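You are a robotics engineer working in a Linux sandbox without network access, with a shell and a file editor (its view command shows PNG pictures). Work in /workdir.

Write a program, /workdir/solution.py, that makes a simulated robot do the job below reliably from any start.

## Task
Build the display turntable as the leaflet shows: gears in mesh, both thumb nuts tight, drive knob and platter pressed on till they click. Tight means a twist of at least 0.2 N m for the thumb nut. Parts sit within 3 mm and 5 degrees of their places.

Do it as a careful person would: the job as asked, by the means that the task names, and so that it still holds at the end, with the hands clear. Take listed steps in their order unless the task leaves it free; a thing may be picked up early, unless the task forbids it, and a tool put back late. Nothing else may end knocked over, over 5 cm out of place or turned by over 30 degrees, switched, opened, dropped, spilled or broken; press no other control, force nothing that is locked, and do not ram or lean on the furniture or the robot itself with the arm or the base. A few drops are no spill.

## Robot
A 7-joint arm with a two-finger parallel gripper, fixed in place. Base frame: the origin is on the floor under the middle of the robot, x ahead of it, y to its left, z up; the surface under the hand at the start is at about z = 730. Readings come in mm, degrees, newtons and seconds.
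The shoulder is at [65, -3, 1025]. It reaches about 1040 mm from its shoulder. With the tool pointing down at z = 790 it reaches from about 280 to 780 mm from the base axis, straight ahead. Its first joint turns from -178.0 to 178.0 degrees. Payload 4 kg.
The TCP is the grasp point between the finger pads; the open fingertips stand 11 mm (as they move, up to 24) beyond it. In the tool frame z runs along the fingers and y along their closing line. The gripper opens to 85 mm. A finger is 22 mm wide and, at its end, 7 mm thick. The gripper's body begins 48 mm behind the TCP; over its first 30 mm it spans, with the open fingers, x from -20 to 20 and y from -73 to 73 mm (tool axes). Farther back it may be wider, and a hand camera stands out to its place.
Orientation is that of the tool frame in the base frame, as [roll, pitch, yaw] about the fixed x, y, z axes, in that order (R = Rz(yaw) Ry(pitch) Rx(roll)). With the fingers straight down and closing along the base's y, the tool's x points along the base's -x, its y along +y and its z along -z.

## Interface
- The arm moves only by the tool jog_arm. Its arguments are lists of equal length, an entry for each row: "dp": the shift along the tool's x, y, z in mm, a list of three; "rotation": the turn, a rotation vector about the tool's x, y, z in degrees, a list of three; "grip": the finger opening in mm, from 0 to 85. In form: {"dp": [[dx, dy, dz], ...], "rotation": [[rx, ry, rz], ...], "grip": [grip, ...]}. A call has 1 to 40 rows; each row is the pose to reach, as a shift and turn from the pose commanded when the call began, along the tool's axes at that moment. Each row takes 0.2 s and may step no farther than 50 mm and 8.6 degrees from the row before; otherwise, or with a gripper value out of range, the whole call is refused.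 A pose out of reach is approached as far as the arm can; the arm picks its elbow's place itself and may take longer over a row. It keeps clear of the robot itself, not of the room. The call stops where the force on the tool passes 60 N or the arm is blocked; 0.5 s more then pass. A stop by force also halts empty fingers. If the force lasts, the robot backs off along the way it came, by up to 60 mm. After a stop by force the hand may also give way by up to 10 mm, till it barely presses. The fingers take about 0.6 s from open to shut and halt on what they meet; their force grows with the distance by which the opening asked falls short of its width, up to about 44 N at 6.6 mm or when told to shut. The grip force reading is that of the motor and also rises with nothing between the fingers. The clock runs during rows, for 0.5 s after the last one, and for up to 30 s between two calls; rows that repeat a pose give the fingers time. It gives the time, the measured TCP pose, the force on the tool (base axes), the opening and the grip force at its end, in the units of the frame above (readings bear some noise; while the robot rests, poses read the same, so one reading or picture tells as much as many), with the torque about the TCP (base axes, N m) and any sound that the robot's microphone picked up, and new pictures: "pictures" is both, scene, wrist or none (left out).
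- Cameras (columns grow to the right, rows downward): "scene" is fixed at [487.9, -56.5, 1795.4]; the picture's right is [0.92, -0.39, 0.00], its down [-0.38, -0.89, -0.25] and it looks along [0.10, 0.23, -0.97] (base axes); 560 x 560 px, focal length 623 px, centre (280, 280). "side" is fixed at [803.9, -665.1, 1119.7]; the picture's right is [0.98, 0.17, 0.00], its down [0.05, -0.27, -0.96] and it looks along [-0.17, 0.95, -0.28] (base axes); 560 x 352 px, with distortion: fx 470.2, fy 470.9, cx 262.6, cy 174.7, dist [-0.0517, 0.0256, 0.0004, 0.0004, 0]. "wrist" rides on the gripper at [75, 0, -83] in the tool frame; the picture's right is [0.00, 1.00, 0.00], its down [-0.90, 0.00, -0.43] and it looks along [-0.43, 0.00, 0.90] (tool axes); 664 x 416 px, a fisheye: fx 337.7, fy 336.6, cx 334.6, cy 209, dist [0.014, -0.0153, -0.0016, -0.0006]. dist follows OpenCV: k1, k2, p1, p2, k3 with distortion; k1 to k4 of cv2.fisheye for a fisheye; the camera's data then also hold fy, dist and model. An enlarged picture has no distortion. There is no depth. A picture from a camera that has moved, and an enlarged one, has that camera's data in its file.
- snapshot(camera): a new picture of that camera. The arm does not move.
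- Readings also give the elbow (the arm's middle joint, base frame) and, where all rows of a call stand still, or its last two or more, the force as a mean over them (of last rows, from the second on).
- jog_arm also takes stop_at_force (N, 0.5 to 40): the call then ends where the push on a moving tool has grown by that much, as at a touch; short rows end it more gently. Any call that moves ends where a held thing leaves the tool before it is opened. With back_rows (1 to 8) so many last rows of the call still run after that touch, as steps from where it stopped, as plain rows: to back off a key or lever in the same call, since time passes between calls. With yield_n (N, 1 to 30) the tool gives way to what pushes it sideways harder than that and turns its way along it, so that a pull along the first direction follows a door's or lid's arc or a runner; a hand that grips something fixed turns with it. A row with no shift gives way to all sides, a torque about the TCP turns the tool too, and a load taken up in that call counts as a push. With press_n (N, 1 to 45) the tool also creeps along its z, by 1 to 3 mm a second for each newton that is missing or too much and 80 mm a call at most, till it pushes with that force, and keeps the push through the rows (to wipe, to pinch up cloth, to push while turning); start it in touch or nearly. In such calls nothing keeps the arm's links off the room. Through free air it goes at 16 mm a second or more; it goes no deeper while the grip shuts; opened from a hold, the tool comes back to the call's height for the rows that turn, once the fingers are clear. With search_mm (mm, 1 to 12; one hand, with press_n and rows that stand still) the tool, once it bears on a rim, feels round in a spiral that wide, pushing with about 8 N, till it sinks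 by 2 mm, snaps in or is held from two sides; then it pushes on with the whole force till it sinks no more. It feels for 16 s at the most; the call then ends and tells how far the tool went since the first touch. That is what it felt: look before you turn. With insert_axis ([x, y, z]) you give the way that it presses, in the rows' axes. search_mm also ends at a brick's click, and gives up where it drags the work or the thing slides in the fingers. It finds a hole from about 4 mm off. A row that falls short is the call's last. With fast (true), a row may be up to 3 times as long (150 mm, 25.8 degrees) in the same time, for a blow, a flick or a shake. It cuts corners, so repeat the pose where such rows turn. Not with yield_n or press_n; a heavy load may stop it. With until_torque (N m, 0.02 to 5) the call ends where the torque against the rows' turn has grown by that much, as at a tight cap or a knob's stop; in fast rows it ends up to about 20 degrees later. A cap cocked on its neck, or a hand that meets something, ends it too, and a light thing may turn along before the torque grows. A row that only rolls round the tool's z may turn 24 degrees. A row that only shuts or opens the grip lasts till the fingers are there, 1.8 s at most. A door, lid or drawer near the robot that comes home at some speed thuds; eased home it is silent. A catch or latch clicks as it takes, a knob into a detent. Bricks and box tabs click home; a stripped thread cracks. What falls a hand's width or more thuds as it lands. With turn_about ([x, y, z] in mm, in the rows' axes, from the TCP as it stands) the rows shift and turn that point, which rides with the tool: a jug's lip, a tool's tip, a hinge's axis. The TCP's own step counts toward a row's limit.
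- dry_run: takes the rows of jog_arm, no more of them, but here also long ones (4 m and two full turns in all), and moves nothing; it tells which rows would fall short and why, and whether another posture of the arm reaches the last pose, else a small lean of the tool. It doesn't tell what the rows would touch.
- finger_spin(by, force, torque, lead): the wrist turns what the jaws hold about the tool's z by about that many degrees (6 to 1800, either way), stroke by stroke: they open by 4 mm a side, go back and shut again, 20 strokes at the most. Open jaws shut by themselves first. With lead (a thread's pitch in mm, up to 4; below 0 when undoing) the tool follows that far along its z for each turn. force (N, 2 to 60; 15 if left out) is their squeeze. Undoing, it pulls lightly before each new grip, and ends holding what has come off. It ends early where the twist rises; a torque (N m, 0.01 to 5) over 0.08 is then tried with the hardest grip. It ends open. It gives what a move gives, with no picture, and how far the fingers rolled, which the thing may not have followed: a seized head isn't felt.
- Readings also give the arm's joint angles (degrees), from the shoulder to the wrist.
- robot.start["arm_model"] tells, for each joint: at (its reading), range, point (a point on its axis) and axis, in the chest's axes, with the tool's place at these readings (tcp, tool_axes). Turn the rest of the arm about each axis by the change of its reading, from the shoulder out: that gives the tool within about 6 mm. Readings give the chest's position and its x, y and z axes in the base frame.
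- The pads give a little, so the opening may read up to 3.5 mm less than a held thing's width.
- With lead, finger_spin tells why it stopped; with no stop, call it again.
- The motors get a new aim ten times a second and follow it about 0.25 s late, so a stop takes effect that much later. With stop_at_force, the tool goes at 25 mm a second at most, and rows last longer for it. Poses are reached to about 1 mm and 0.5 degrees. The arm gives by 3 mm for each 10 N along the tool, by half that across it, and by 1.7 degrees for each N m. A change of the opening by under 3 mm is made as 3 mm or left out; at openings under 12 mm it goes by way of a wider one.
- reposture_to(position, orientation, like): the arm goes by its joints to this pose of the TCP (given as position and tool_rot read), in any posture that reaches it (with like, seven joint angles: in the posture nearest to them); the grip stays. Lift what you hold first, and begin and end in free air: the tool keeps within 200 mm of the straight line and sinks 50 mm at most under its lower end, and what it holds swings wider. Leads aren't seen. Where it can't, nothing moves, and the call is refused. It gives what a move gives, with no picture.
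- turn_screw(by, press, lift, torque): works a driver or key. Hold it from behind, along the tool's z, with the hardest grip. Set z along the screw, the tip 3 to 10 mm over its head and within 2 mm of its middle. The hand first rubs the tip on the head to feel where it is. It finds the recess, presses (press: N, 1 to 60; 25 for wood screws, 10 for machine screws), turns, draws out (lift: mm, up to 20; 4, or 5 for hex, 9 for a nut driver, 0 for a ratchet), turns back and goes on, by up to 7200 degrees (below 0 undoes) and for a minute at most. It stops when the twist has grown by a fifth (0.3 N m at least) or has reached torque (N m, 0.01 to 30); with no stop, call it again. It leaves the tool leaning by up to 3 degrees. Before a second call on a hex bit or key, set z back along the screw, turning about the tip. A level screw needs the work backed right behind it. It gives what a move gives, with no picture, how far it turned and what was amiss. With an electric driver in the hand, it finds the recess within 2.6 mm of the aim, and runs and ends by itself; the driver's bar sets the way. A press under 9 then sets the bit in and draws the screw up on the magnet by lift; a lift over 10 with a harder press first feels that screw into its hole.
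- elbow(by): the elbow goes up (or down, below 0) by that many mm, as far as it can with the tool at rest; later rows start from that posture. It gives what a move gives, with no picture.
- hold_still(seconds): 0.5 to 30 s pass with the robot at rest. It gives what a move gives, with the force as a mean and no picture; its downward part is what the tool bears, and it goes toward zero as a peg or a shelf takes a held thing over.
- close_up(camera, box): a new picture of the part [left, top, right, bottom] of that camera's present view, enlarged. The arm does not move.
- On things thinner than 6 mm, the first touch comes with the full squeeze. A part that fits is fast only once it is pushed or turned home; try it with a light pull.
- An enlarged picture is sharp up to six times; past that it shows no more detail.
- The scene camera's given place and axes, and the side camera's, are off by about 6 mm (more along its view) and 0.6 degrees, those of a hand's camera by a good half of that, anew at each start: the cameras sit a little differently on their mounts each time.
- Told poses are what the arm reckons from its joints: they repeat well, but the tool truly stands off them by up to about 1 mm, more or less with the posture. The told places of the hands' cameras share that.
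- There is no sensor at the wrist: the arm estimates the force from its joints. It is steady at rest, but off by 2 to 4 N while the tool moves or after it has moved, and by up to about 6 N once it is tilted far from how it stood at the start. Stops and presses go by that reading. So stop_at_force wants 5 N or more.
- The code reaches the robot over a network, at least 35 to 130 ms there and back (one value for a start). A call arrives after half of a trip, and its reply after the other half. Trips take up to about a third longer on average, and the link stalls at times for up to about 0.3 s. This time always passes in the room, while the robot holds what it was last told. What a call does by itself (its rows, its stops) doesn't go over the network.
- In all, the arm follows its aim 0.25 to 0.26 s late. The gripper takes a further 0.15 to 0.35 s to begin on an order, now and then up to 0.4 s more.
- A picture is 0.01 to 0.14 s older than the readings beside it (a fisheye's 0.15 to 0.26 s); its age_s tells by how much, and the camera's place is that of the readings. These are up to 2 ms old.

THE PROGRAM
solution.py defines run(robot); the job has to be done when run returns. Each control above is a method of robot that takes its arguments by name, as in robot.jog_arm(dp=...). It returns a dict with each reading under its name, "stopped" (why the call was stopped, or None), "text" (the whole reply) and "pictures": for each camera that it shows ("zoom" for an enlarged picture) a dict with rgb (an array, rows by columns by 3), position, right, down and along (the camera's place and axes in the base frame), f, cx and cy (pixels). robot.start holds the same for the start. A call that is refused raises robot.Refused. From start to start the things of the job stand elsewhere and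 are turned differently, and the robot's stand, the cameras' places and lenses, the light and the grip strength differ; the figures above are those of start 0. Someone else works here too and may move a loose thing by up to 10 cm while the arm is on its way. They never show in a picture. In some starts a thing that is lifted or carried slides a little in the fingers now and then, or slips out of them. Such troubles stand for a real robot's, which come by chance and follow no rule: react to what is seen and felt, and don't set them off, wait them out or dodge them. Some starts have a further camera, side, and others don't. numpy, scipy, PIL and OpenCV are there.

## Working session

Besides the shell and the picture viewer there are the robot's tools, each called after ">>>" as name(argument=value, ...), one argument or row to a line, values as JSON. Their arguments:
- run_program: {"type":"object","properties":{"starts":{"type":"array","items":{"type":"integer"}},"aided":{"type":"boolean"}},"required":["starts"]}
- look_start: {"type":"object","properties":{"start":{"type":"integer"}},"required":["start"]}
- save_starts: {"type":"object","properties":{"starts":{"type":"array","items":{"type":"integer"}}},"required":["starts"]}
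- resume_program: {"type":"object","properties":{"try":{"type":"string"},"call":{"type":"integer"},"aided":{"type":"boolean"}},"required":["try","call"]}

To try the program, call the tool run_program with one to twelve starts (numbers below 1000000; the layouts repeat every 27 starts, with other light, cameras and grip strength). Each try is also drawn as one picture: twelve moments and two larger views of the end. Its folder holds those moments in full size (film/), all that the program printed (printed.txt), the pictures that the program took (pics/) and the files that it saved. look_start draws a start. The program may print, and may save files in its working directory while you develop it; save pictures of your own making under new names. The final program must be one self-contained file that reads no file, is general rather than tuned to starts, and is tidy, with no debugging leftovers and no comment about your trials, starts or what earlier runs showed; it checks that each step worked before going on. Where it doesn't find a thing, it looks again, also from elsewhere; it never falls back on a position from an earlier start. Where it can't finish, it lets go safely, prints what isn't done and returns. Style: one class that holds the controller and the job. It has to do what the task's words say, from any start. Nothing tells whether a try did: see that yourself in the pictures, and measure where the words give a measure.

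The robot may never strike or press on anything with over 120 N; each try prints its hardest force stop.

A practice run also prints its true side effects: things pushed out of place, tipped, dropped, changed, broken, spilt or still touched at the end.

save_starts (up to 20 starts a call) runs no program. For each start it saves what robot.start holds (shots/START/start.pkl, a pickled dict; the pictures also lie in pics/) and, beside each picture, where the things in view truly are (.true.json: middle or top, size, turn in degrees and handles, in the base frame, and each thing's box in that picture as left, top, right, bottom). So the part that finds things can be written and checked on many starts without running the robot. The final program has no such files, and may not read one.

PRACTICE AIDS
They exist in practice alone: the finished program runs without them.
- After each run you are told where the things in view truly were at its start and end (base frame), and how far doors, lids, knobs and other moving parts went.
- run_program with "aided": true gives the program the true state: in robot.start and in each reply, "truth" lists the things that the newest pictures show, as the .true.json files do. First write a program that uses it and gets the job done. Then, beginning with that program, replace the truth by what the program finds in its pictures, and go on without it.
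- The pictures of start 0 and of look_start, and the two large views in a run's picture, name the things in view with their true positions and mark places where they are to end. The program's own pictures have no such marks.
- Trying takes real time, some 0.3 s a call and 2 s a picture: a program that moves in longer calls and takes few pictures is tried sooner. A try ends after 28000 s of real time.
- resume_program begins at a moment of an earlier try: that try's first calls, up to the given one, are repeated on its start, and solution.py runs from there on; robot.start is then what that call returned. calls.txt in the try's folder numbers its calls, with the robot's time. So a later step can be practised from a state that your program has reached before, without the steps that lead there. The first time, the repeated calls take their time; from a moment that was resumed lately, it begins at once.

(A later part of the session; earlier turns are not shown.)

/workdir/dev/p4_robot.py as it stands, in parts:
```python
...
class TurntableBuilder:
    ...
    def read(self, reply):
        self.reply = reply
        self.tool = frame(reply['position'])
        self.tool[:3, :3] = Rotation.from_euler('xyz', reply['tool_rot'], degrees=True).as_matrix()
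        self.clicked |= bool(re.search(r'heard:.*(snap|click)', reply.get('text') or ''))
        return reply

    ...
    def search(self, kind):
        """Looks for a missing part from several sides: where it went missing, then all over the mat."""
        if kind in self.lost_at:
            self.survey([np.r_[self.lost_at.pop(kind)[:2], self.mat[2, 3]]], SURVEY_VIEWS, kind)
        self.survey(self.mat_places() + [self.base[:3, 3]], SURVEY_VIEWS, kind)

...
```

>>> run_program(
  starts=[85,80,81,82,83,84,86,87,88,89,90,91],
)

```text
start 85: the program ran to its end; ended at 1087 s after 381 calls; force stops 0; side effects: none; picture: runs/046_start85/film.png
truly, at the start (base frame, mm): turntable base middle [516.0, 141.0, 760.0], turned -85.0 degrees; red gear middle [436.0, 382.0, 754.0], turned 170.0 degrees; yellow gear middle [377.0, 494.0, 741.0], turned -52.0 degrees; white gear middle [572.0, 405.0, 754.0], turned -67.0 degrees; bridge bar middle [384.0, 172.0, 736.0], turned 79.0 degrees; spacer middle [342.0, 401.0, 743.0], turned 50.0 degrees; spacer middle [486.0, 431.0, 743.0], turned -116.0 degrees; model mount middle [500.0, -167.0, 765.0], turned 159.0 degrees; thumb nut middle [617.0, -192.0, 738.0], turned 152.0 degrees; thumb nut middle [682.0, -142.0, 738.0], turned 156.0 degrees; drive knob middle [406.0, -81.0, 742.0], turned -129.0 degrees; platter middle [510.0, -72.0, 743.0], turned -87.0 degrees; leaflet middle [688.0, 112.0, 865.0], turned -91.0 degrees
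truly, at the end (base frame, mm): turntable base middle [516.0, 141.0, 760.0], turned -85.0 degrees; red gear middle [511.0, 198.0, 768.0], turned -143.0 degrees; yellow gear middle [514.0, 162.0, 756.0], turned -52.0 degrees; white gear middle [518.0, 112.0, 768.0], turned -99.0 degrees; bridge bar middle [515.0, 141.0, 771.0], turned -85.0 degrees; spacer middle [507.0, 244.0, 755.0], turned -46.0 degrees; spacer middle [525.0, 39.0, 755.0], turned -62.0 degrees; model mount middle [518.0, 112.0, 817.0], turned -175.0 degrees; thumb nut middle [507.0, 243.0, 782.0], turned 135.0 degrees; thumb nut middle [525.0, 38.0, 782.0], turned 60.0 degrees; drive knob middle [511.0, 198.0, 788.0], turned -162.0 degrees; platter middle [518.0, 112.0, 789.0], turned -72.0 degrees; leaflet middle [688.0, 112.0, 865.0], turned -91.0 degrees
the spacer has slipped out of the fingers; trying again
The turntable is built.

start 80: the program ran to its end; ended at 906 s after 337 calls; force stops 0; side effects: none; picture: runs/046_start80/film.png
truly, at the start (base frame, mm): turntable base middle [541.0, 399.0, 760.0], turned -42.0 degrees; red gear middle [404.0, 256.0, 754.0], turned -5.0 degrees; yellow gear middle [378.0, 613.0, 742.0], turned -158.0 degrees; white gear middle [324.0, 448.0, 754.0], turned -67.0 degrees; bridge bar middle [456.0, 308.0, 736.0], turned -45.0 degrees; spacer middle [414.0, 414.0, 743.0], turned 104.0 degrees; spacer middle [366.0, 510.0, 743.0], turned 137.0 degrees; model mount middle [688.0, 299.0, 765.0], turned -158.0 degrees; thumb nut middle [669.0, 159.0, 738.0], turned 25.0 degrees; thumb nut middle [616.0, 101.0, 738.0], turned 51.0 degrees; drive knob middle [612.0, 211.0, 742.0], turned -88.0 degrees; platter middle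 [799.0, 203.0, 743.0], turned 102.0 degrees; leaflet middle [667.0, 519.0, 865.0], turned -45.0 degrees
truly, at the end (base frame, mm): turntable base middle [541.0, 399.0, 760.0], turned -42.0 degrees; red gear middle [498.0, 438.0, 768.0], turned 97.0 degrees; yellow gear middle [525.0, 414.0, 756.0], turned 135.0 degrees; white gear middle [562.0, 380.0, 768.0], turned -79.0 degrees; bridge bar middle [540.0, 400.0, 771.0], turned -42.0 degrees; spacer middle [464.0, 469.0, 755.0], turned 60.0 degrees; spacer middle [618.0, 331.0, 755.0], turned 123.0 degrees; model mount middle [562.0, 380.0, 817.0], turned -113.0 degrees; thumb nut middle [617.0, 330.0, 782.0], turned 17.0 degrees; thumb nut middle [464.0, 468.0, 782.0], turned 62.0 degrees; drive knob middle [498.0, 438.0, 788.0], turned -105.0 degrees; platter middle [562.0, 380.0, 789.0], turned 132.0 degrees; leaflet middle [667.0, 519.0, 865.0], turned -45.0 degrees
The turntable is built.

start 81: the program ran to its end; ended at 1035 s after 387 calls; force stops 0; side effects: none; picture: runs/046_start81/film.png
truly, at the start (base frame, mm): turntable base middle [647.0, 270.0, 760.0], turned 150.0 degrees; red gear middle [456.0, 512.0, 754.0], turned 70.0 degrees; yellow gear middle [363.0, 398.0, 742.0], turned -141.0 degrees; white gear middle [487.0, 425.0, 754.0], turned -141.0 degrees; bridge bar middle [527.0, 237.0, 736.0], turned -45.0 degrees; spacer middle [290.0, 426.0, 743.0], turned -159.0 degrees; spacer middle [447.0, 372.0, 743.0], turned 82.0 degrees; model mount middle [721.0, 92.0, 765.0], turned 86.0 degrees; thumb nut middle [414.0, 263.0, 738.0], turned 11.0 degrees; thumb nut middle [641.0, 88.0, 738.0], turned -140.0 degrees; drive knob middle [779.0, 5.0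, 742.0], turned -111.0 degrees; platter middle [887.0, 126.0, 743.0], turned 170.0 degrees
truly, at the end (base frame, mm): turntable base middle [647.0, 271.0, 760.0], turned 150.0 degrees; red gear middle [696.0, 242.0, 768.0], turned 5.0 degrees; yellow gear middle [665.0, 260.0, 756.0], turned 159.0 degrees; white gear middle [622.0, 285.0, 768.0], turned -134.0 degrees; bridge bar middle [646.0, 271.0, 771.0], turned 149.0 degrees; spacer middle [736.0, 219.0, 755.0], turned 154.0 degrees; spacer middle [558.0, 323.0, 755.0], turned 95.0 degrees; model mount middle [622.0, 286.0, 817.0], turned 138.0 degrees; thumb nut middle [736.0, 219.0, 782.0], turned 10.0 degrees; thumb nut middle [558.0, 323.0, 782.0], turned -125.0 degrees; drive knob middle [696.0, 242.0, 788.0], turned -97.0 degrees; platter middle [622.0, 285.0, 789.0], turned -138.0 degrees; leaflet middle [738.0, 448.0, 865.0], turned -45.0 degrees
the white gear has slipped out of the fingers; trying again
the bridge bar has slipped out of the fingers; trying again
The turntable is built.

start 82: the program ran to its end; ended at 979 s after 350 calls; force stops 0; side effects: none; picture: runs/046_start82/film.png
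truly, at the start (base frame, mm): turntable base middle [529.0, 418.0, 760.0], turned 134.0 degrees; red gear middle [208.0, 521.0, 754.0], turned 60.0 degrees; yellow gear middle [364.0, 698.0, 742.0], turned -113.0 degrees; white gear middle [366.0, 547.0, 754.0], turned 24.0 degrees; bridge bar middle [434.0, 352.0, 736.0], turned -40.0 degrees; spacer middle [304.0, 465.0, 743.0], turned -72.0 degrees; spacer middle [286.0, 564.0, 743.0], turned -30.0 degrees; model mount middle [665.0, 308.0, 765.0], turned 40.0 degrees; thumb nut middle [737.0, 294.0, 738.0], turned 176.0 degrees; thumb nut middle [537.0, 234.0, 738.0], turned 47.0 degrees; drive knob middle [619.0, 78.0, 742.0], turned -156.0 degrees; platter middle [630.0, 205.0, 743.0], turned -47.0 degrees; leaflet middle [632.0, 554.0, 865.0], turned -45.0 degrees
truly, at the end (base frame, mm): turntable base middle [529.0, 418.0, 760.0], turned 134.0 degrees; red gear middle [568.0, 377.0, 768.0], turned -61.0 degrees; yellow gear middle [544.0, 403.0, 756.0], turned 156.0 degrees; white gear middle [509.0, 439.0, 768.0], turned 7.0 degrees; bridge bar middle [529.0, 419.0, 771.0], turned 134.0 degrees; spacer middle [600.0, 344.0, 755.0], turned -136.0 degrees; spacer middle [458.0, 493.0, 755.0], turned -25.0 degrees; model mount middle [508.0, 440.0, 817.0], turned 81.0 degrees; thumb nut middle [457.0, 493.0, 782.0], turned 155.0 degrees; thumb nut middle [600.0, 344.0, 782.0], turned 39.0 degrees; drive knob middle [568.0, 377.0, 788.0], turned -165.0 degrees; platter middle [509.0, 439.0, 789.0], turned -23.0 degrees; leaflet middle [632.0, 554.0, 865.0], turned -45.0 degrees
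The turntable is built.

start 83: the program ran to its end; ended at 1232 s after 422 calls; force stops 0; side effects: none; picture: runs/046_start83/film.png
truly, at the start (base frame, mm): turntable base middle [451.0, 238.0, 760.0], turned -42.0 degrees; red gear middle [280.0, 261.0, 754.0], turned 110.0 degrees; yellow gear middle [299.0, 155.0, 742.0], turned 120.0 degrees; white gear middle [278.0, 421.0, 754.0], turned -72.0 degrees; bridge bar middle [408.0, 158.0, 736.0], turned -45.0 degrees; spacer middle [210.0, 360.0, 743.0], turned -171.0 degrees; spacer middle [382.0, 563.0, 743.0], turned 134.0 degrees; model mount middle [754.0, 155.0, 765.0], turned 93.0 degrees; thumb nut middle [513.0, 38.0, 738.0], turned 23.0 degrees; thumb nut middle [618.0, -97.0, 736.0], turned 8.0 degrees; drive knob middle [584.0, -1.0, 742.0], turned 101.0 degrees; platter middle [693.0, 58.0, 743.0], turned -119.0 degrees
truly, at the end (base frame, mm): turntable base middle [451.0, 238.0, 760.0], turned -43.0 degrees; red gear middle [409.0, 276.0, 768.0], turned 18.0 degrees; yellow gear middle [435.0, 252.0, 756.0], turned 126.0 degrees; white gear middle [472.0, 218.0, 768.0], turned -87.0 degrees; bridge bar middle [450.0, 238.0, 771.0], turned -43.0 degrees; spacer middle [375.0, 307.0, 755.0], turned 122.0 degrees; spacer middle [527.0, 168.0, 755.0], turned -80.0 degrees; model mount middle [472.0, 218.0, 817.0], turned 158.0 degrees; thumb nut middle [375.0, 307.0, 782.0], turned 46.0 degrees; thumb nut middle [527.0, 168.0, 782.0], turned 45.0 degrees; drive knob middle [409.0, 276.0, 788.0], turned 105.0 degrees; platter middle [472.0, 218.0, 789.0], turned -77.0 degrees; leaflet middle [597.0, 377.0, 865.0], turned -45.0 degrees
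the fingers have not closed on the spacer; trying again
the spacer has slipped out of the fingers; trying again
the spacer has slipped out of the fingers; trying again
The turntable is built.

start 84: the program ran to its end; ended at 1004 s after 364 calls; force stops 0; side effects: none; picture: runs/046_start84/film.png
truly, at the start (base frame, mm): turntable base middle [595.0, 405.0, 760.0], turned -36.0 degrees; red gear middle [485.0, 664.0, 754.0], turned 180.0 degrees; yellow gear middle [345.0, 473.0, 742.0], turned 42.0 degrees; white gear middle [424.0, 333.0, 754.0], turned 64.0 degrees; bridge bar middle [527.0, 332.0, 736.0], turned -45.0 degrees; spacer middle [423.0, 487.0, 743.0], turned -68.0 degrees; spacer middle [378.0, 422.0, 743.0], turned -131.0 degrees; model mount middle [875.0, 305.0, 765.0], turned 152.0 degrees; thumb nut middle [559.0, 224.0, 738.0], turned 163.0 degrees; thumb nut middle [659.0, 231.0, 738.0], turned 45.0 degrees; drive knob middle [612.0, 171.0, 742.0], turned -83.0 degrees; platter middle [815.0, 205.0, 743.0], turned -137.0 degrees
truly, at the end (base frame, mm): turntable base middle [595.0, 405.0, 760.0], turned -36.0 degrees; red gear middle [549.0, 439.0, 768.0], turned 106.0 degrees; yellow gear middle [578.0, 418.0, 756.0], turned 27.0 degrees; white gear middle [619.0, 388.0, 768.0], turned 79.0 degrees; bridge bar middle [595.0, 406.0, 771.0], turned -36.0 degrees; spacer middle [678.0, 344.0, 755.0], turned -67.0 degrees; spacer middle [512.0, 466.0, 755.0], turned -176.0 degrees; model mount middle [619.0, 388.0, 817.0], turned 80.0 degrees; thumb nut middle [512.0, 466.0, 782.0], turned 167.0 degrees; thumb nut middle [678.0, 344.0, 782.0], turned 50.0 degrees; drive knob middle [549.0, 439.0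, 788.0], turned -91.0 degrees; platter middle [619.0, 388.0, 789.0], turned -97.0 degrees; leaflet middle [726.0, 529.0, 865.0], turned -44.0 degrees
the fingers have not closed on the red gear; trying again
The turntable is built.

start 86: the program ran to its end; ended at 959 s after 350 calls; force stops 0; side effects: none; picture: runs/046_start86/film.png
truly, at the start (base frame, mm): turntable base middle [522.0, 347.0, 760.0], turned -40.0 degrees; red gear middle [409.0, 575.0, 754.0], turned -14.0 degrees; yellow gear middle [296.0, 299.0, 742.0], turned 69.0 degrees; white gear middle [234.0, 423.0, 754.0], turned 162.0 degrees; bridge bar middle [445.0, 276.0, 736.0], turned -41.0 degrees; spacer middle [392.0, 460.0, 743.0], turned -150.0 degrees; spacer middle [343.0, 594.0, 743.0], turned 103.0 degrees; model mount middle [895.0, 285.0, 765.0], turned 57.0 degrees; thumb nut middle [594.0, 180.0, 738.0], turned -132.0 degrees; thumb nut middle [792.0, 81.0, 738.0], turned -41.0 degrees; drive knob middle [419.0, 199.0, 742.0], turned 44.0 degrees; platter middle [647.0, 70.0, 743.0], turned -50.0 degrees; yellow lead middle [156.0, 587.0, 732.0]; yellow plug middle [257.0, 660.0, 736.0], turned -45.0 degrees; yellow plug middle [229.0, 688.0, 736.0], turned -45.0 degrees
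truly, at the end (base frame, mm): turntable base middle [522.0, 347.0, 760.0], turned -41.0 degrees; red gear middle [479.0, 384.0, 768.0], turned -99.0 degrees; yellow gear middle [506.0, 361.0, 756.0], turned 128.0 degrees; white gear middle [544.0, 328.0, 768.0], turned 141.0 degrees; bridge bar middle [522.0, 346.0, 771.0], turned -41.0 degrees; spacer middle [444.0, 414.0, 755.0], turned 146.0 degrees; spacer middle [600.0, 279.0, 755.0], turned 88.0 degrees; model mount middle [544.0, 328.0, 817.0], turned 110.0 degrees; thumb nut middle [444.0, 414.0, 782.0], turned -128.0 degrees; thumb nut middle [600.0, 280.0, 782.0], turned 3.0 degrees; drive knob middle [479.0, 384.0, 788.0], turned 20.0 degrees; platter middle [544.0, 328.0, 789.0], turned -8.0 degrees; leaflet middle [665.0, 449.0, 865.0], turned -46.0 degrees
The turntable is built.

start 87: the program ran to its end; ended at 1017 s after 361 calls; force stops 0; side effects: none; picture: runs/046_start87/film.png
truly, at the start (base frame, mm): turntable base middle [601.0, 340.0, 760.0], turned -41.0 degrees; red gear middle [323.0, 507.0, 754.0], turned 88.0 degrees; yellow gear middle [490.0, 666.0, 742.0], turned 177.0 degrees; white gear middle [395.0, 444.0, 754.0], turned 77.0 degrees; bridge bar middle [539.0, 256.0, 736.0], turned 130.0 degrees; spacer middle [415.0, 251.0, 743.0], turned 125.0 degrees; spacer middle [387.0, 337.0, 743.0], turned 77.0 degrees; model mount middle [941.0, 225.0, 765.0], turned 49.0 degrees; thumb nut middle [647.0, 133.0, 738.0], turned 74.0 degrees; thumb nut middle [719.0, 6.0, 738.0], turned -14.0 degrees; drive knob middle [773.0, 81.0, 742.0], turned 82.0 degrees; platter middle [747.0, 196.0, 743.0], turned -45.0 degrees
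truly, at the end (base frame, mm): turntable base middle [601.0, 340.0, 760.0], turned -41.0 degrees; red gear middle [557.0, 377.0, 768.0], turned -24.0 degrees; yellow gear middle [584.0, 354.0, 756.0], turned 160.0 degrees; white gear middle [622.0, 321.0, 768.0], turned 72.0 degrees; bridge bar middle [600.0, 340.0, 771.0], turned -41.0 degrees; spacer middle [523.0, 407.0, 755.0], turned 94.0 degrees; spacer middle [678.0, 273.0, 755.0], turned 79.0 degrees; model mount middle [622.0, 321.0, 817.0], turned 54.0 degrees; thumb nut middle [523.0, 407.0, 782.0], turned 84.0 degrees; thumb nut middle [679.0, 273.0, 782.0], turned 6.0 degrees; drive knob middle [557.0, 377.0, 788.0], turned 80.0 degrees; platter middle [622.0, 321.0, 789.0], turned -12.0 degrees; leaflet middle [726.0, 461.0, 865.0], turned -45.0 degrees
The turntable is built.

start 88: the program ran to its end; ended at 1134 s after 417 calls; force stops 0; side effects: none; picture: runs/046_start88/film.png
truly, at the start (base frame, mm): turntable base middle [592.0, 338.0, 760.0], turned -43.0 degrees; red gear middle [491.0, 489.0, 754.0], turned 17.0 degrees; yellow gear middle [305.0, 471.0, 742.0], turned 28.0 degrees; white gear middle [467.0, 680.0, 754.0], turned -173.0 degrees; bridge bar middle [483.0, 324.0, 736.0], turned 136.0 degrees; spacer middle [302.0, 394.0, 743.0], turned -24.0 degrees; spacer middle [344.0, 407.0, 743.0], turned 155.0 degrees; model mount middle [632.0, 159.0, 765.0], turned 22.0 degrees; thumb nut middle [667.0, 97.0, 738.0], turned 99.0 degrees; thumb nut middle [648.0, 31.0, 738.0], turned -36.0 degrees; drive knob middle [471.0, 226.0, 742.0], turned -163.0 degrees; platter middle [788.0, 124.0, 743.0], turned -43.0 degrees; leaflet middle [703.0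, 483.0, 865.0], turned -45.0 degrees
truly, at the end (base frame, mm): turntable base middle [592.0, 338.0, 760.0], turned -43.0 degrees; red gear middle [549.0, 377.0, 768.0], turned -79.0 degrees; yellow gear middle [576.0, 353.0, 756.0], turned 40.0 degrees; white gear middle [613.0, 319.0, 768.0], turned -179.0 degrees; bridge bar middle [591.0, 339.0, 771.0], turned -43.0 degrees; spacer middle [516.0, 408.0, 755.0], turned -73.0 degrees; spacer middle [668.0, 269.0, 755.0], turned 150.0 degrees; model mount middle [613.0, 319.0, 817.0], turned 54.0 degrees; thumb nut middle [667.0, 269.0, 782.0], turned 129.0 degrees; thumb nut middle [516.0, 408.0, 782.0], turned -19.0 degrees; drive knob middle [549.0, 377.0, 788.0], turned 170.0 degrees; platter middle [613.0, 319.0, 789.0], turned -10.0 degrees; leaflet middle [703.0, 483.0, 865.0], turned -45.0 degrees
the white gear has slipped out of the fingers; trying again
the bridge bar has slipped out of the fingers; trying again
the platter has slipped out of the fingers; trying again
The turntable is built.

start 89: the program ran to its end; ended at 1081 s after 371 calls; force stops 0; side effects: none; picture: runs/046_start89/film.png
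truly, at the start (base frame, mm): turntable base middle [534.0, 401.0, 760.0], turned -43.0 degrees; red gear middle [434.0, 756.0, 754.0], turned 96.0 degrees; yellow gear middle [266.0, 390.0, 742.0], turned 48.0 degrees; white gear middle [366.0, 551.0, 754.0], turned 135.0 degrees; bridge bar middle [402.0, 367.0, 736.0], turned 121.0 degrees; spacer middle [278.0, 578.0, 743.0], turned -32.0 degrees; spacer middle [239.0, 463.0, 743.0], turned 63.0 degrees; model mount middle [737.0, 264.0, 765.0], turned 54.0 degrees; thumb nut middle [811.0, 389.0, 738.0], turned 177.0 degrees; thumb nut middle [533.0, 213.0, 738.0], turned 33.0 degrees; drive knob middle [648.0, 253.0, 742.0], turned 150.0 degrees; platter middle [709.0, 77.0, 743.0], turned 147.0 degrees
truly, at the end (base frame, mm): turntable base middle [534.0, 401.0, 760.0], turned -43.0 degrees; red gear middle [492.0, 440.0, 768.0], turned 24.0 degrees; yellow gear middle [518.0, 416.0, 756.0], turned -59.0 degrees; white gear middle [555.0, 381.0, 768.0], turned 127.0 degrees; bridge bar middle [534.0, 401.0, 771.0], turned -43.0 degrees; spacer middle [609.0, 331.0, 755.0], turned -63.0 degrees; spacer middle [458.0, 471.0, 755.0], turned -5.0 degrees; model mount middle [555.0, 381.0, 817.0], turned 79.0 degrees; thumb nut middle [609.0, 331.0, 782.0], turned 161.0 degrees; thumb nut middle [458.0, 471.0, 782.0], turned 31.0 degrees; drive knob middle [492.0, 440.0, 788.0], turned 144.0 degrees; platter middle [555.0, 381.0, 789.0], turned -171.0 degrees; leaflet middle [618.0, 564.0, 865.0], turned -47.0 degrees
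The turntable is built.

start 90: the program ran to its end; ended at 969 s after 354 calls; force stops 0; side effects: none; picture: runs/046_start90/film.png
truly, at the start (base frame, mm): turntable base middle [616.0, 44.0, 760.0], turned -89.0 degrees; red gear middle [646.0, 374.0, 754.0], turned 159.0 degrees; yellow gear middle [640.0, 272.0, 742.0], turned 116.0 degrees; white gear middle [502.0, 261.0, 754.0], turned -60.0 degrees; bridge bar middle [500.0, 54.0, 736.0], turned 101.0 degrees; spacer middle [461.0, 339.0, 743.0], turned 21.0 degrees; spacer middle [572.0, 388.0, 743.0], turned -104.0 degrees; model mount middle [762.0, -290.0, 765.0], turned 66.0 degrees; thumb nut middle [706.0, -223.0, 738.0], turned 49.0 degrees; thumb nut middle [662.0, -298.0, 738.0], turned 56.0 degrees; drive knob middle [488.0, -235.0, 742.0], turned -153.0 degrees; platter middle [607.0, -181.0, 743.0], turned -103.0 degrees
truly, at the end (base frame, mm): turntable base middle [616.0, 44.0, 760.0], turned -89.0 degrees; red gear middle [616.0, 101.0, 768.0], turned 60.0 degrees; yellow gear middle [616.0, 66.0, 756.0], turned 102.0 degrees; white gear middle [616.0, 15.0, 768.0], turned -89.0 degrees; bridge bar middle [616.0, 45.0, 771.0], turned -90.0 degrees; spacer middle [615.0, 148.0, 755.0], turned -55.0 degrees; spacer middle [617.0, -59.0, 755.0], turned -151.0 degrees; model mount middle [616.0, 15.0, 817.0], turned 89.0 degrees; thumb nut middle [617.0, -59.0, 782.0], turned 11.0 degrees; thumb nut middle [615.0, 147.0, 782.0], turned 88.0 degrees; drive knob middle [616.0, 101.0, 788.0], turned -170.0 degrees; platter middle [616.0, 15.0, 789.0], turned -84.0 degrees; leaflet middle [789.0, 45.0, 865.0], turned -90.0 degrees
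the fingers have not closed on the spacer; trying again
The turntable is built.

start 91: the program ran to its end; ended at 931 s after 325 calls; force stops 0; side effects: none; picture: runs/046_start91/film.png
truly, at the start (base frame, mm): turntable base middle [540.0, 268.0, 760.0], turned 135.0 degrees; red gear middle [434.0, 621.0, 754.0], turned -60.0 degrees; yellow gear middle [391.0, 209.0, 742.0], turned -151.0 degrees; white gear middle [359.0, 390.0, 754.0], turned 73.0 degrees; bridge bar middle [492.0, 205.0, 736.0], turned -44.0 degrees; spacer middle [253.0, 313.0, 741.0], turned 171.0 degrees; spacer middle [375.0, 573.0, 743.0], turned -16.0 degrees; model mount middle [727.0, 17.0, 765.0], turned -40.0 degrees; thumb nut middle [642.0, -31.0, 738.0], turned 97.0 degrees; thumb nut middle [650.0, 89.0, 738.0], turned -81.0 degrees; drive knob middle [613.0, 34.0, 742.0], turned 72.0 degrees; platter middle [762.0, 129.0, 743.0], turned -48.0 degrees; leaflet middle [636.0, 420.0, 865.0], turned -46.0 degrees
truly, at the end (base frame, mm): turntable base middle [540.0, 268.0, 760.0], turned 135.0 degrees; red gear middle [580.0, 228.0, 768.0], turned 173.0 degrees; yellow gear middle [555.0, 253.0, 756.0], turned 161.0 degrees; white gear middle [520.0, 289.0, 768.0], turned 64.0 degrees; bridge bar middle [541.0, 268.0, 771.0], turned 135.0 degrees; spacer middle [613.0, 195.0, 755.0], turned 112.0 degrees; spacer middle [468.0, 341.0, 755.0], turned 66.0 degrees; model mount middle [519.0, 289.0, 817.0], turned 3.0 degrees; thumb nut middle [612.0, 195.0, 782.0], turned 132.0 degrees; thumb nut middle [467.0, 341.0, 782.0], turned -70.0 degrees; drive knob middle [580.0, 228.0, 788.0], turned 67.0 degrees; platter middle [520.0,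 289.0, 789.0], turned -15.0 degrees; leaflet middle [636.0, 420.0, 865.0], turned -46.0 degrees
The turntable is built.
```

```bash
cd /workdir; for d in runs/04[56]_start*; do echo -n "$(basename $d): twists "; grep -h '\] twist' $d/log.txt | awk '{printf "%s(%s) ",$3,$4}'; echo -n " clicks $(grep -c 'heard.*snap' $d/log.txt)  thuds $(grep -c 'heard.*thud' $d/log.txt) other: "; grep -o "heard[^']*" $d/log.txt | grep -v 'snap' | sort | uniq -c | tr '\n' ';'; echo; done; ls runs/046_start88; tail -5 runs/046_start88/printed.txt
```

```text
045_start112: twists 0.34(43.61) 0.39(44.07)  clicks 2  thuds 0 other: 
045_start69: twists 0.46(43.88) 0.46(44.03)  clicks 2  thuds 0 other: 
045_start70: twists 0.47(43.80) 0.48(43.73)  clicks 2  thuds 0 other: 
045_start71: twists 0.35(43.64) 0.38(43.61)  clicks 2  thuds 0 other: 
045_start72: twists 0.47(43.60) 0.33(43.67)  clicks 2  thuds 0 other: 
045_start73: twists 0.36(43.85) 0.31(43.10)  clicks 2  thuds 0 other: 
045_start75: twists 0.49(43.74) 0.49(43.75)  clicks 2  thuds 0 other: 
045_start76: twists 0.31(44.04) 0.29(43.94)  clicks 2  thuds 0 other: 
045_start77: twists 0.41(43.53) 0.34(43.55)  clicks 2  thuds 0 other: 
045_start78: twists 0.22(43.88) 0.39(43.70) 0.25(43.24) 0.48(43.06)  clicks 2  thuds 0 other: 
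045_start79: twists 0.37(43.85) 0.47(43.98)  clicks 2  thuds 0 other: 
045_start85: twists 0.48(43.87)  clicks 0  thuds 0 other: 
046_start80: twists 0.52(43.74) 0.38(43.93)  clicks 2  thuds 0 other: 
046_start81: twists 0.34(43.86) 0.47(43.93)  clicks 2  thuds 0 other: 
046_start82: twists 0.42(43.44) 0.33(43.38)  clicks 2  thuds 0 other: 
046_start83: twists 0.61(43.81) 0.41(43.87)  clicks 2  thuds 0 other: 
046_start84: twists 0.39(43.57) 0.32(43.82)  clicks 2  thuds 0 other: 
046_start85: twists 0.47(43.75) 0.36(43.70)  clicks 2  thuds 0 other: 
046_start86: twists 0.47(43.63) 0.50(43.90)  clicks 2  thuds 0 other: 
046_start87: twists 0.38(43.63) 0.26(43.81)  clicks 2  thuds 0 other: 
046_start88: twists 0.48(43.75) 0.60(43.96)  clicks 2  thuds 0 other: 
046_start89: twists 0.28(43.82) 0.19(43.60) 0.22(42.41) 0.26(42.22)  clicks 2  thuds 0 other: 
046_start90: twists 0.35(44.00) 0.37(43.77)  clicks 2  thuds 0 other: 
046_start91: twists 0.42(43.84) 0.52(43.60)  clicks 2  thuds 0 other: 
calls.txt
film
film.png
log.txt
pics
printed.txt
solution.py
the white gear has slipped out of the fingers; trying again
the bridge bar has slipped out of the fingers; trying again
the platter has slipped out of the fingers; trying again
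The turntable is built.
```

View /workdir/runs/046_start88/film.png

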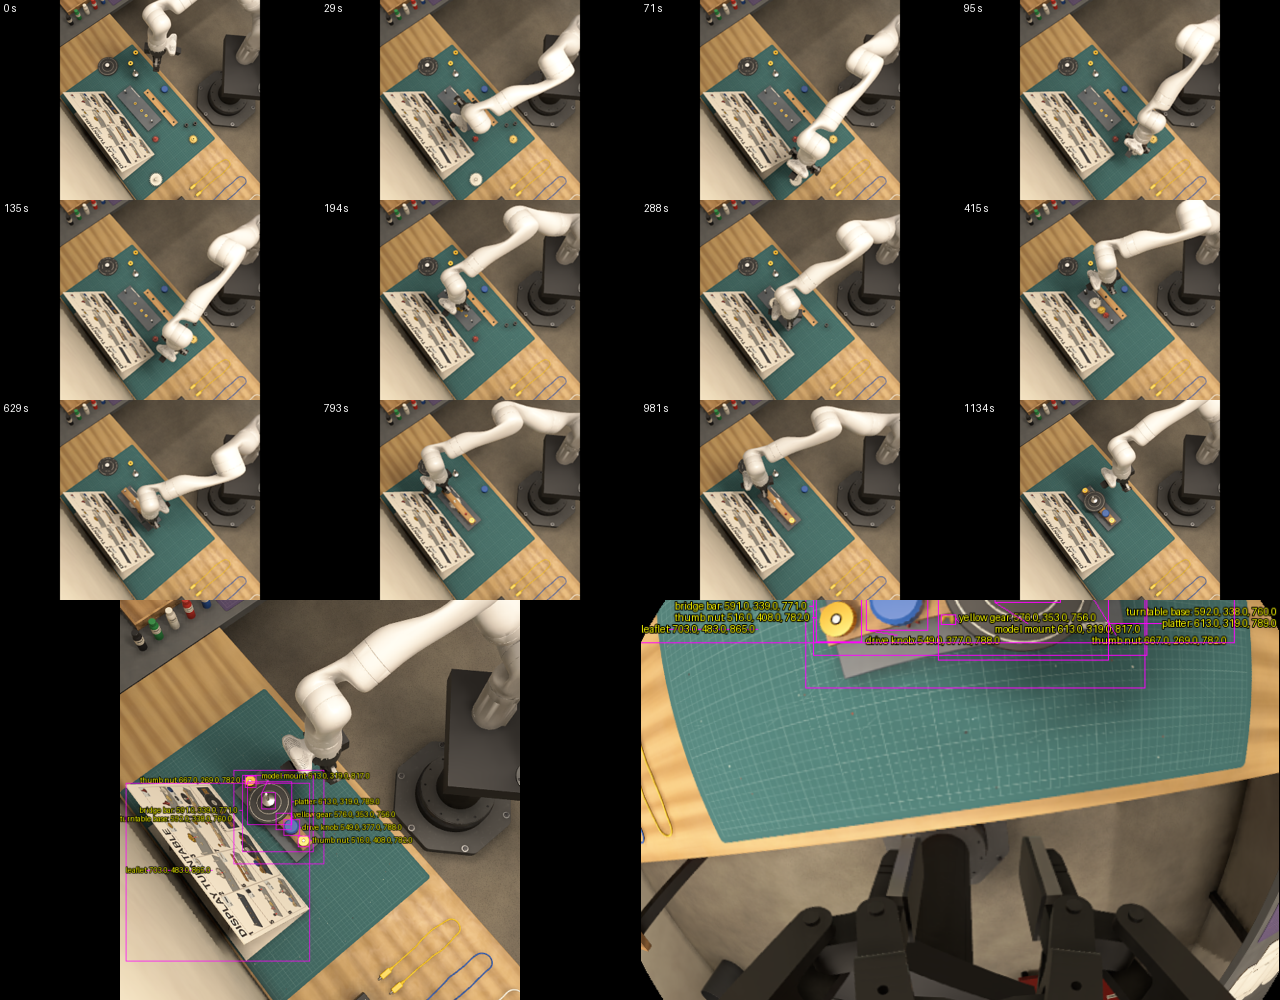

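```bash
cd /workdir; for s in 046_start89 045_start78 046_start87; do echo == $s; grep -n -A4 'finger_spin' runs/$s/log.txt | grep -v '^--' | cut -c1-250 | grep -E 'finger_spin|twist|grip=0.00|dp=3' | sed 's/ q\[/ [/' | head -48; done; grep -m3 -n "grasp_force\|grip force" runs/046_start89/calls.txt; head -5 runs/046_start89/calls.txt
```

```text
== 046_start89
237:  #210 finger_spin by=1800 torque=0.40 lead=1.00 -> [458.4, 471.5, 809.1] F[0.6, -1.1, 1.1] Tz0.14 w38.5 [64, 57, 33, 66, -31, 65, -165] t470.6 ['fingers rolled: 900.0']
238-  #211 jog_arm dp=3 grip=38.50 -> [458.6, 470.9, 807.7] F[0.6, -1.9, -0.2] Tz0.16 w38.5 [65, 57, 34, 66, -31, 65, -165] t471.7 
239:  #212 finger_spin by=1800 torque=0.40 lead=1.00 -> [458.5, 471.6, 806.2] F[0.7, -1.3, -0.3] Tz0.0 w38.5 [64, 57, 33, 66, -30, 65, -166] t530.8 ['fingers rolled: 720.0']
240-  #213 jog_arm dp=3 grip=38.50 -> [458.4, 471.7, 805.0] F[2.1, -0.7, 0.0] Tz0.07 w38.5 [65, 57, 33, 66, -30, 65, -166] t532.0 
241:  #214 finger_spin by=1800 torque=0.40 lead=1.00 -> [457.7, 471.7, 804.7] F[0.0, -2.2, 0.5] Tz0.09 w36.5 [50, 55, 0, 64, 0, 62, -43] t594.4 ['fingers rolled: 553.0', 'stopped: the twist at the wrist rose to the torque asked for']
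242-  #215 jog_arm dp=3 grip=0.00 -> [457.7, 471.5, 804.8] F[1.0, -2.5, 0.4] Tz0.2 w24.5 [50, 55, 0, 64, 0, 62, -43] t596.0 
243-  #216 jog_arm dp=5 grip=0.00 -> [457.7, 471.5, 804.8] F[0.6, -2.0, 0.9] Tz0.43 w24.8 [50, 55, 1, 64, -1, 62, -46] t597.6 
244-  #217 jog_arm dp=3 grip=36.50 -> [457.7, 471.5, 804.8] F[1.8, -0.7, 0.4] Tz0.09 w36.8 [50, 55, 1, 64, -1, 62, -47] t599.1 
245-[217] twist 0.28 43.82
289:  #258 finger_spin by=1800 torque=0.40 lead=1.00 -> [609.4, 331.1, 808.2] F[1.1, -0.7, 0.0] Tz0.11 w38.5 [45, 61, 35, 58, -33, 70, -167] t729.9 ['fingers rolled: 920.0']
290-  #259 jog_arm dp=3 grip=38.50 -> [609.5, 331.3, 807.0] F[0.4, -0.8, 0.3] Tz0.17 w38.5 [45, 61, 35, 58, -32, 70, -167] t731.1 
291:  #260 finger_spin by=1800 torque=0.40 lead=1.00 -> [609.6, 331.8, 805.7] F[0.6, -1.5, -0.3] Tz0.11 w38.5 [45, 60, 33, 58, -30, 68, -159] t790.3 ['fingers rolled: 710.0']
292-  #261 jog_arm dp=3 grip=38.50 -> [609.5, 330.7, 805.0] F[1.0, -0.6, 0.3] Tz-0.08 w38.5 [44, 60, 33, 58, -30, 69, -158] t791.5 
293:  #262 finger_spin by=1800 torque=0.40 lead=1.00 -> [609.3, 331.0, 803.7] F[1.1, -1.2, -1.3] Tz0.08 w36.5 [31, 58, 0, 57, 0, 65, -26] t855.2 ['fingers rolled: 553.0', 'stopped: the twist at the wrist rose to the torque asked for']
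294-  #263 jog_arm dp=3 grip=0.00 -> [609.3, 331.0, 803.7] F[1.3, -1.1, -1.4] Tz0.25 w24.5 [31, 58, 0, 57, 0, 65, -26] t857.0 
295-  #264 jog_arm dp=5 grip=0.00 -> [609.2, 331.0, 803.7] F[-0.8, -1.2, 0.4] Tz0.35 w24.8 [31, 58, 1, 57, -1, 65, -28] t858.6 
296-  #265 jog_arm dp=3 grip=36.50 -> [609.1, 331.0, 803.7] F[-0.3, -0.9, 0.2] Tz0.06 w36.8 [31, 58, 1, 57, -1, 65, -29] t860.2 
297-[265] twist 0.19 43.60
299:  #267 finger_spin by=1800 torque=0.40 lead=1.00 -> [609.3, 331.0, 804.5] F[1.0, -0.5, -2.0] Tz0.19 w37.5 [31, 58, 1, 56, -1, 66, -31] t910.9 ['fingers rolled: 343.0', 'stopped: the twist at the wrist rose to the torque asked for']
300-  #268 jog_arm dp=3 grip=0.00 -> [609.3, 331.0, 804.5] F[0.4, -1.2, -0.8] Tz0.26 w24.8 [31, 58, 1, 56, -1, 66, -30] t912.5 
301-  #269 jog_arm dp=5 grip=0.00 -> [609.3, 331.0, 804.5] F[-0.6, -1.0, 1.1] Tz0.4 w25.2 [31, 58, 2, 56, -2, 66, -33] t914.0 
302-  #270 jog_arm dp=3 grip=37.50 -> [609.2, 330.9, 804.5] F[0.3, -0.4, -0.5] Tz0.1 w38.0 [31, 58, 2, 56, -2, 66, -34] t915.6 
303-[270] twist 0.22 42.41
305:  #272 finger_spin by=1800 torque=0.40 lead=1.00 -> [608.1, 331.0, 803.7] F[0.6, -0.7, 0.2] Tz0.18 w38.5 [31, 58, 1, 57, -1, 65, -28] t932.1 ['fingers rolled: 54.0', 'stopped: the twist at the wrist rose to the torque asked for']
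306-  #273 jog_arm dp=3 grip=0.00 -> [608.0, 331.0, 803.8] F[0.4, -0.8, 1.1] Tz0.18 w24.0 [31, 58, 1, 57, -1, 65, -28] t933.7 
307-  #274 jog_arm dp=5 grip=0.00 -> [608.0, 331.0, 803.7] F[0.4, -0.4, 0.3] Tz0.37 w24.8 [32, 58, 1, 57, -2, 65, -31] t935.2 
308-  #275 jog_arm dp=3 grip=38.50 -> [608.0, 331.0, 803.8] F[0.7, -0.4, -0.1] Tz0.04 w38.8 [32, 58, 1, 57, -2, 65, -32] t936.6 
309-[275] twist 0.26 42.22
== 045_start78
237:  #205 finger_spin by=1800 torque=0.40 lead=1.00 -> [500.8, 377.9, 808.7] F[-0.5, 0.5, 1.4] Tz0.12 w38.0 [59, 54, 38, 75, -34, 62, -166] t442.0 ['fingers rolled: 910.0']
238-  #206 jog_arm dp=3 grip=38.00 -> [500.5, 377.7, 807.9] F[0.4, 0.6, 0.5] Tz0.11 w38.0 [60, 54, 38, 76, -34, 62, -166] t443.2 
239:  #207 finger_spin by=1800 torque=0.40 lead=1.00 -> [500.5, 377.8, 803.6] F[1.1, 0.7, 1.3] Tz0.08 w36.0 [60, 55, 38, 75, -34, 62, -166] t515.2 ['fingers rolled: 900.0']
240-  #208 jog_arm dp=3 grip=36.00 -> [500.9, 378.3, 804.7] F[0.8, 1.1, 1.2] Tz0.06 w36.0 [60, 54, 38, 76, -35, 61, -165] t516.4 
241:  #209 finger_spin by=1800 torque=0.40 lead=1.00 -> [500.7, 377.8, 804.1] F[0.2, 1.3, 0.9] Tz0.16 w36.4 [41, 50, 1, 75, -2, 55, -38] t565.9 ['fingers rolled: 373.0', 'stopped: the twist at the wrist rose to the torque asked for']
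242-  #210 jog_arm dp=3 grip=0.00 -> [500.7, 377.8, 804.2] F[0.8, 1.7, 1.0] Tz0.31 w24.0 [41, 50, 1, 75, -1, 55, -38] t567.5 
243-  #211 jog_arm dp=5 grip=0.00 -> [500.5, 377.9, 804.1] F[0.2, -0.4, 2.8] Tz0.41 w24.4 [41, 50, 2, 75, -2, 55, -41] t569.1 
244-  #212 jog_arm dp=3 grip=36.40 -> [500.6, 377.8, 804.1] F[-0.2, 0.5, 1.1] Tz0.07 w36.4 [41, 50, 2, 75, -2, 55, -41] t570.5 
245-[212] twist 0.22 43.88
247:  #214 finger_spin by=1800 torque=0.40 lead=1.00 -> [499.7, 377.8, 803.4] F[1.4, 0.4, -0.6] Tz0.13 w37.2 [41, 50, 2, 75, -2, 55, -39] t586.9 ['fingers rolled: 49.0', 'stopped: the twist at the wrist rose to the torque asked for']
248-  #215 jog_arm dp=3 grip=0.00 -> [499.7, 377.8, 803.5] F[2.3, 1.2, -0.6] Tz0.23 w24.0 [41, 50, 1, 75, -2, 55, -39] t588.7 
249-  #216 jog_arm dp=5 grip=0.00 -> [499.4, 377.9, 803.4] F[0.5, 0.4, 2.3] Tz0.59 w24.4 [42, 50, 2, 75, -2, 55, -42] t590.3 
250-  #217 jog_arm dp=3 grip=37.20 -> [499.4, 378.0, 803.4] F[0.3, 1.8, 0.6] Tz0.16 w37.6 [42, 50, 2, 75, -3, 55, -42] t591.9 
251-[217] twist 0.39 43.70
294:  #257 finger_spin by=1800 torque=0.40 lead=1.00 -> [637.8, 223.5, 808.0] F[1.5, 2.3, 0.3] Tz0.22 w38.4 [37, 58, 36, 65, -33, 66, -160] t721.4 ['fingers rolled: 920.0']
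295-  #258 jog_arm dp=3 grip=38.40 -> [636.7, 223.4, 807.0] F[1.0, 1.7, -0.1] Tz0.13 w38.4 [37, 58, 36, 66, -33, 66, -160] t722.6 
296:  #259 finger_spin by=1800 torque=0.40 lead=1.00 -> [637.1, 223.6, 804.5] F[1.7, 0.3, -0.1] Tz0.09 w38.4 [38, 58, 36, 66, -33, 65, -159] t794.3 ['fingers rolled: 900.0']
297-  #260 jog_arm dp=3 grip=38.40 -> [638.0, 223.8, 803.9] F[0.8, 0.6, -0.6] Tz0.18 w38.4 [37, 58, 36, 65, -33, 67, -160] t795.6 
298:  #261 finger_spin by=1800 torque=0.40 lead=1.00 -> [637.3, 223.2, 804.2] F[0.9, 1.1, 1.2] Tz0.16 w38.0 [32, 56, 24, 64, -22, 64, -109] t835.6 ['fingers rolled: 322.0', 'stopped: the twist at the wrist rose to the torque asked for']
299-  #262 jog_arm dp=3 grip=0.00 -> [637.3, 223.2, 804.2] F[-0.3, 0.8, 2.1] Tz0.17 w24.0 [32, 56, 24, 64, -22, 64, -109] t837.2 
300-  #263 jog_arm dp=5 grip=0.00 -> [637.4, 223.7, 804.2] F[1.9, 1.3, 1.9] Tz0.48 w24.4 [32, 56, 24, 64, -22, 64, -112] t838.8 
301-  #264 jog_arm dp=3 grip=38.00 -> [637.4, 223.6, 804.2] F[1.3, 1.3, 1.9] Tz0.29 w38.4 [32, 56, 24, 64, -23, 64, -113] t840.2 
302-[264] twist 0.25 43.24
304:  #266 finger_spin by=1800 torque=0.40 lead=1.00 -> [637.4, 223.7, 803.6] F[-1.1, 0.1, 1.3] Tz0.09 w36.4 [18, 55, -6, 64, 6, 61, 1] t864.8 ['fingers rolled: 50.0', 'stopped: the twist at the wrist rose to the torque asked for']
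305-  #267 jog_arm dp=3 grip=0.00 -> [637.4, 223.7, 803.6] F[-1.6, -0.5, 2.2] Tz0.17 w24.4 [18, 55, -6, 64, 6, 61, 1] t866.5 
306-  #268 jog_arm dp=5 grip=0.00 -> [637.3, 223.6, 803.6] F[0.9, 0.2, 0.3] Tz0.66 w24.8 [19, 55, -5, 64, 5, 61, -2] t868.1 
307-  #269 jog_arm dp=3 grip=36.40 -> [637.4, 223.6, 803.6] F[1.2, 0.1, 0.1] Tz0.19 w36.9 [19, 55, -5, 64, 5, 61, -3] t869.5 
308-[269] twist 0.48 43.06
== 046_start87
242:  #212 finger_spin by=1800 torque=0.40 lead=1.00 -> [523.0, 407.3, 808.8] F[-1.3, -0.9, 1.9] Tz-0.1 w37.2 [57, 57, 35, 66, -32, 66, -163] t479.0 ['fingers rolled: 910.0']
243-  #213 jog_arm dp=3 grip=37.20 -> [522.3, 406.6, 807.4] F[-1.3, -1.4, 0.4] Tz0.03 w37.2 [57, 58, 35, 66, -32, 66, -163] t480.2 
244:  #214 finger_spin by=1800 torque=0.40 lead=1.00 -> [522.3, 406.5, 806.2] F[-1.5, -0.7, 0.7] Tz0.11 w36.0 [56, 57, 34, 66, -31, 66, -163] t552.3 ['fingers rolled: 900.0']
245-  #215 jog_arm dp=3 grip=36.00 -> [522.7, 407.0, 804.1] F[-1.4, -0.1, -0.7] Tz0.01 w36.0 [57, 58, 34, 66, -31, 66, -164] t553.5 
246:  #216 finger_spin by=1800 torque=0.40 lead=1.00 -> [522.3, 407.3, 803.3] F[-0.7, -2.5, 0.3] Tz-0.05 w36.3 [40, 55, -2, 65, 3, 60, -27] t602.8 ['fingers rolled: 373.0', 'stopped: the twist at the wrist rose to the torque asked for']
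247-  #217 jog_arm dp=3 grip=0.00 -> [522.3, 407.3, 803.4] F[-0.1, -2.4, 0.2] Tz0.1 w23.9 [40, 55, -2, 65, 3, 60, -27] t604.4 
248-  #218 jog_arm dp=5 grip=0.00 -> [522.1, 407.2, 803.4] F[-0.8, -0.6, 0.2] Tz0.44 w24.5 [41, 55, -2, 65, 2, 60, -30] t606.1 
249-  #219 jog_arm dp=3 grip=36.30 -> [522.1, 407.2, 803.4] F[-1.5, -0.8, -0.1] Tz0.02 w36.3 [41, 55, -1, 65, 2, 60, -30] t607.7 
250-[219] twist 0.38 43.63
279:  #246 finger_spin by=1800 torque=0.40 lead=1.00 -> [678.6, 272.7, 808.2] F[-2.8, -2.4, 0.0] Tz0.03 w37.2 [32, 64, 27, 46, -25, 73, -154] t713.0 ['fingers rolled: 910.0']
280-  #247 jog_arm dp=3 grip=37.20 -> [678.1, 272.4, 807.6] F[-1.5, -1.1, -1.7] Tz-0.01 w37.2 [32, 64, 27, 45, -25, 74, -154] t714.2 
281:  #248 finger_spin by=1800 torque=0.40 lead=1.00 -> [677.8, 272.0, 805.1] F[-0.4, -1.6, -0.3] Tz-0.08 w36.0 [33, 65, 28, 46, -26, 74, -163] t786.7 ['fingers rolled: 910.0']
282-  #249 jog_arm dp=3 grip=36.00 -> [677.5, 271.8, 804.0] F[0.0, -3.1, 0.5] Tz0.04 w36.3 [33, 65, 28, 45, -26, 74, -164] t787.9 
283:  #250 finger_spin by=1800 torque=0.40 lead=1.00 -> [678.5, 272.5, 803.5] F[1.0, -1.6, -1.7] Tz0.12 w36.3 [22, 63, -5, 46, 5, 71, 2] t836.2 ['fingers rolled: 350.0', 'stopped: the twist at the wrist rose to the torque asked for']
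284-  #251 jog_arm dp=3 grip=0.00 -> [678.5, 272.5, 803.6] F[1.0, -1.6, -1.6] Tz0.26 w24.5 [22, 63, -5, 46, 5, 71, 2] t837.8 
285-  #252 jog_arm dp=5 grip=0.00 -> [678.4, 272.4, 803.5] F[-0.8, -2.4, 0.1] Tz0.39 w24.8 [22, 63, -4, 46, 4, 71, -1] t839.4 
286-  #253 jog_arm dp=3 grip=36.30 -> [678.4, 272.4, 803.5] F[-2.0, -0.9, -0.4] Tz0.01 w36.9 [22, 63, -4, 46, 4, 71, -2] t841.1 
287-[253] twist 0.26 43.81
1 1.4 s elbow
2 1.5 s snapshot
3 2.0 s snapshot
4 4.1 s close_up
5 6.7 s elbow
```

```bash
cd /workdir; python3 - <<'E'
import glob,re,numpy as np
R=[]
for f in sorted(glob.glob('runs/04[1-6]_start*/log.txt')):
    L=open(f).read().split('\n')
    for i,l in enumerate(L):
        if '] twist' in l:
            try: t=[float(re.search(r'Tz(\S+)',L[i-k]).group(1)) for k in (4,3,2,1)]
            except: continue
            R.append(t+['stopped' in L[i-4]])
R=np.array(R); print(len(R), R[:,4].mean())
o,b,d,a=R[:,:4].T
for n,e in (('now',d-(b+a)/2),('d-a',d-a),('d-(o+a)/2',d-(o+a)/2),('d-o',d-o),('b-o',b-o),('a-o',a-o)):
    print(n, e.mean().round(3), e.std().round(3), np.percentile(e,[0,2,10,50,90,100]).round(2))
E
```

```text
102 1.0
now 0.401 0.09 [0.19 0.22 0.29 0.4  0.52 0.61]
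d-a 0.419 0.074 [0.19 0.29 0.33 0.43 0.52 0.6 ]
d-(o+a)/2 0.421 0.083 [0.26 0.26 0.31 0.41 0.52 0.62]
d-o 0.423 0.108 [0.18 0.21 0.29 0.42 0.56 0.67]
b-o 0.04 0.07 [-0.13 -0.07 -0.04  0.03  0.14  0.27]
a-o 0.003 0.08 [-0.2  -0.17 -0.11  0.01  0.1   0.19]
```

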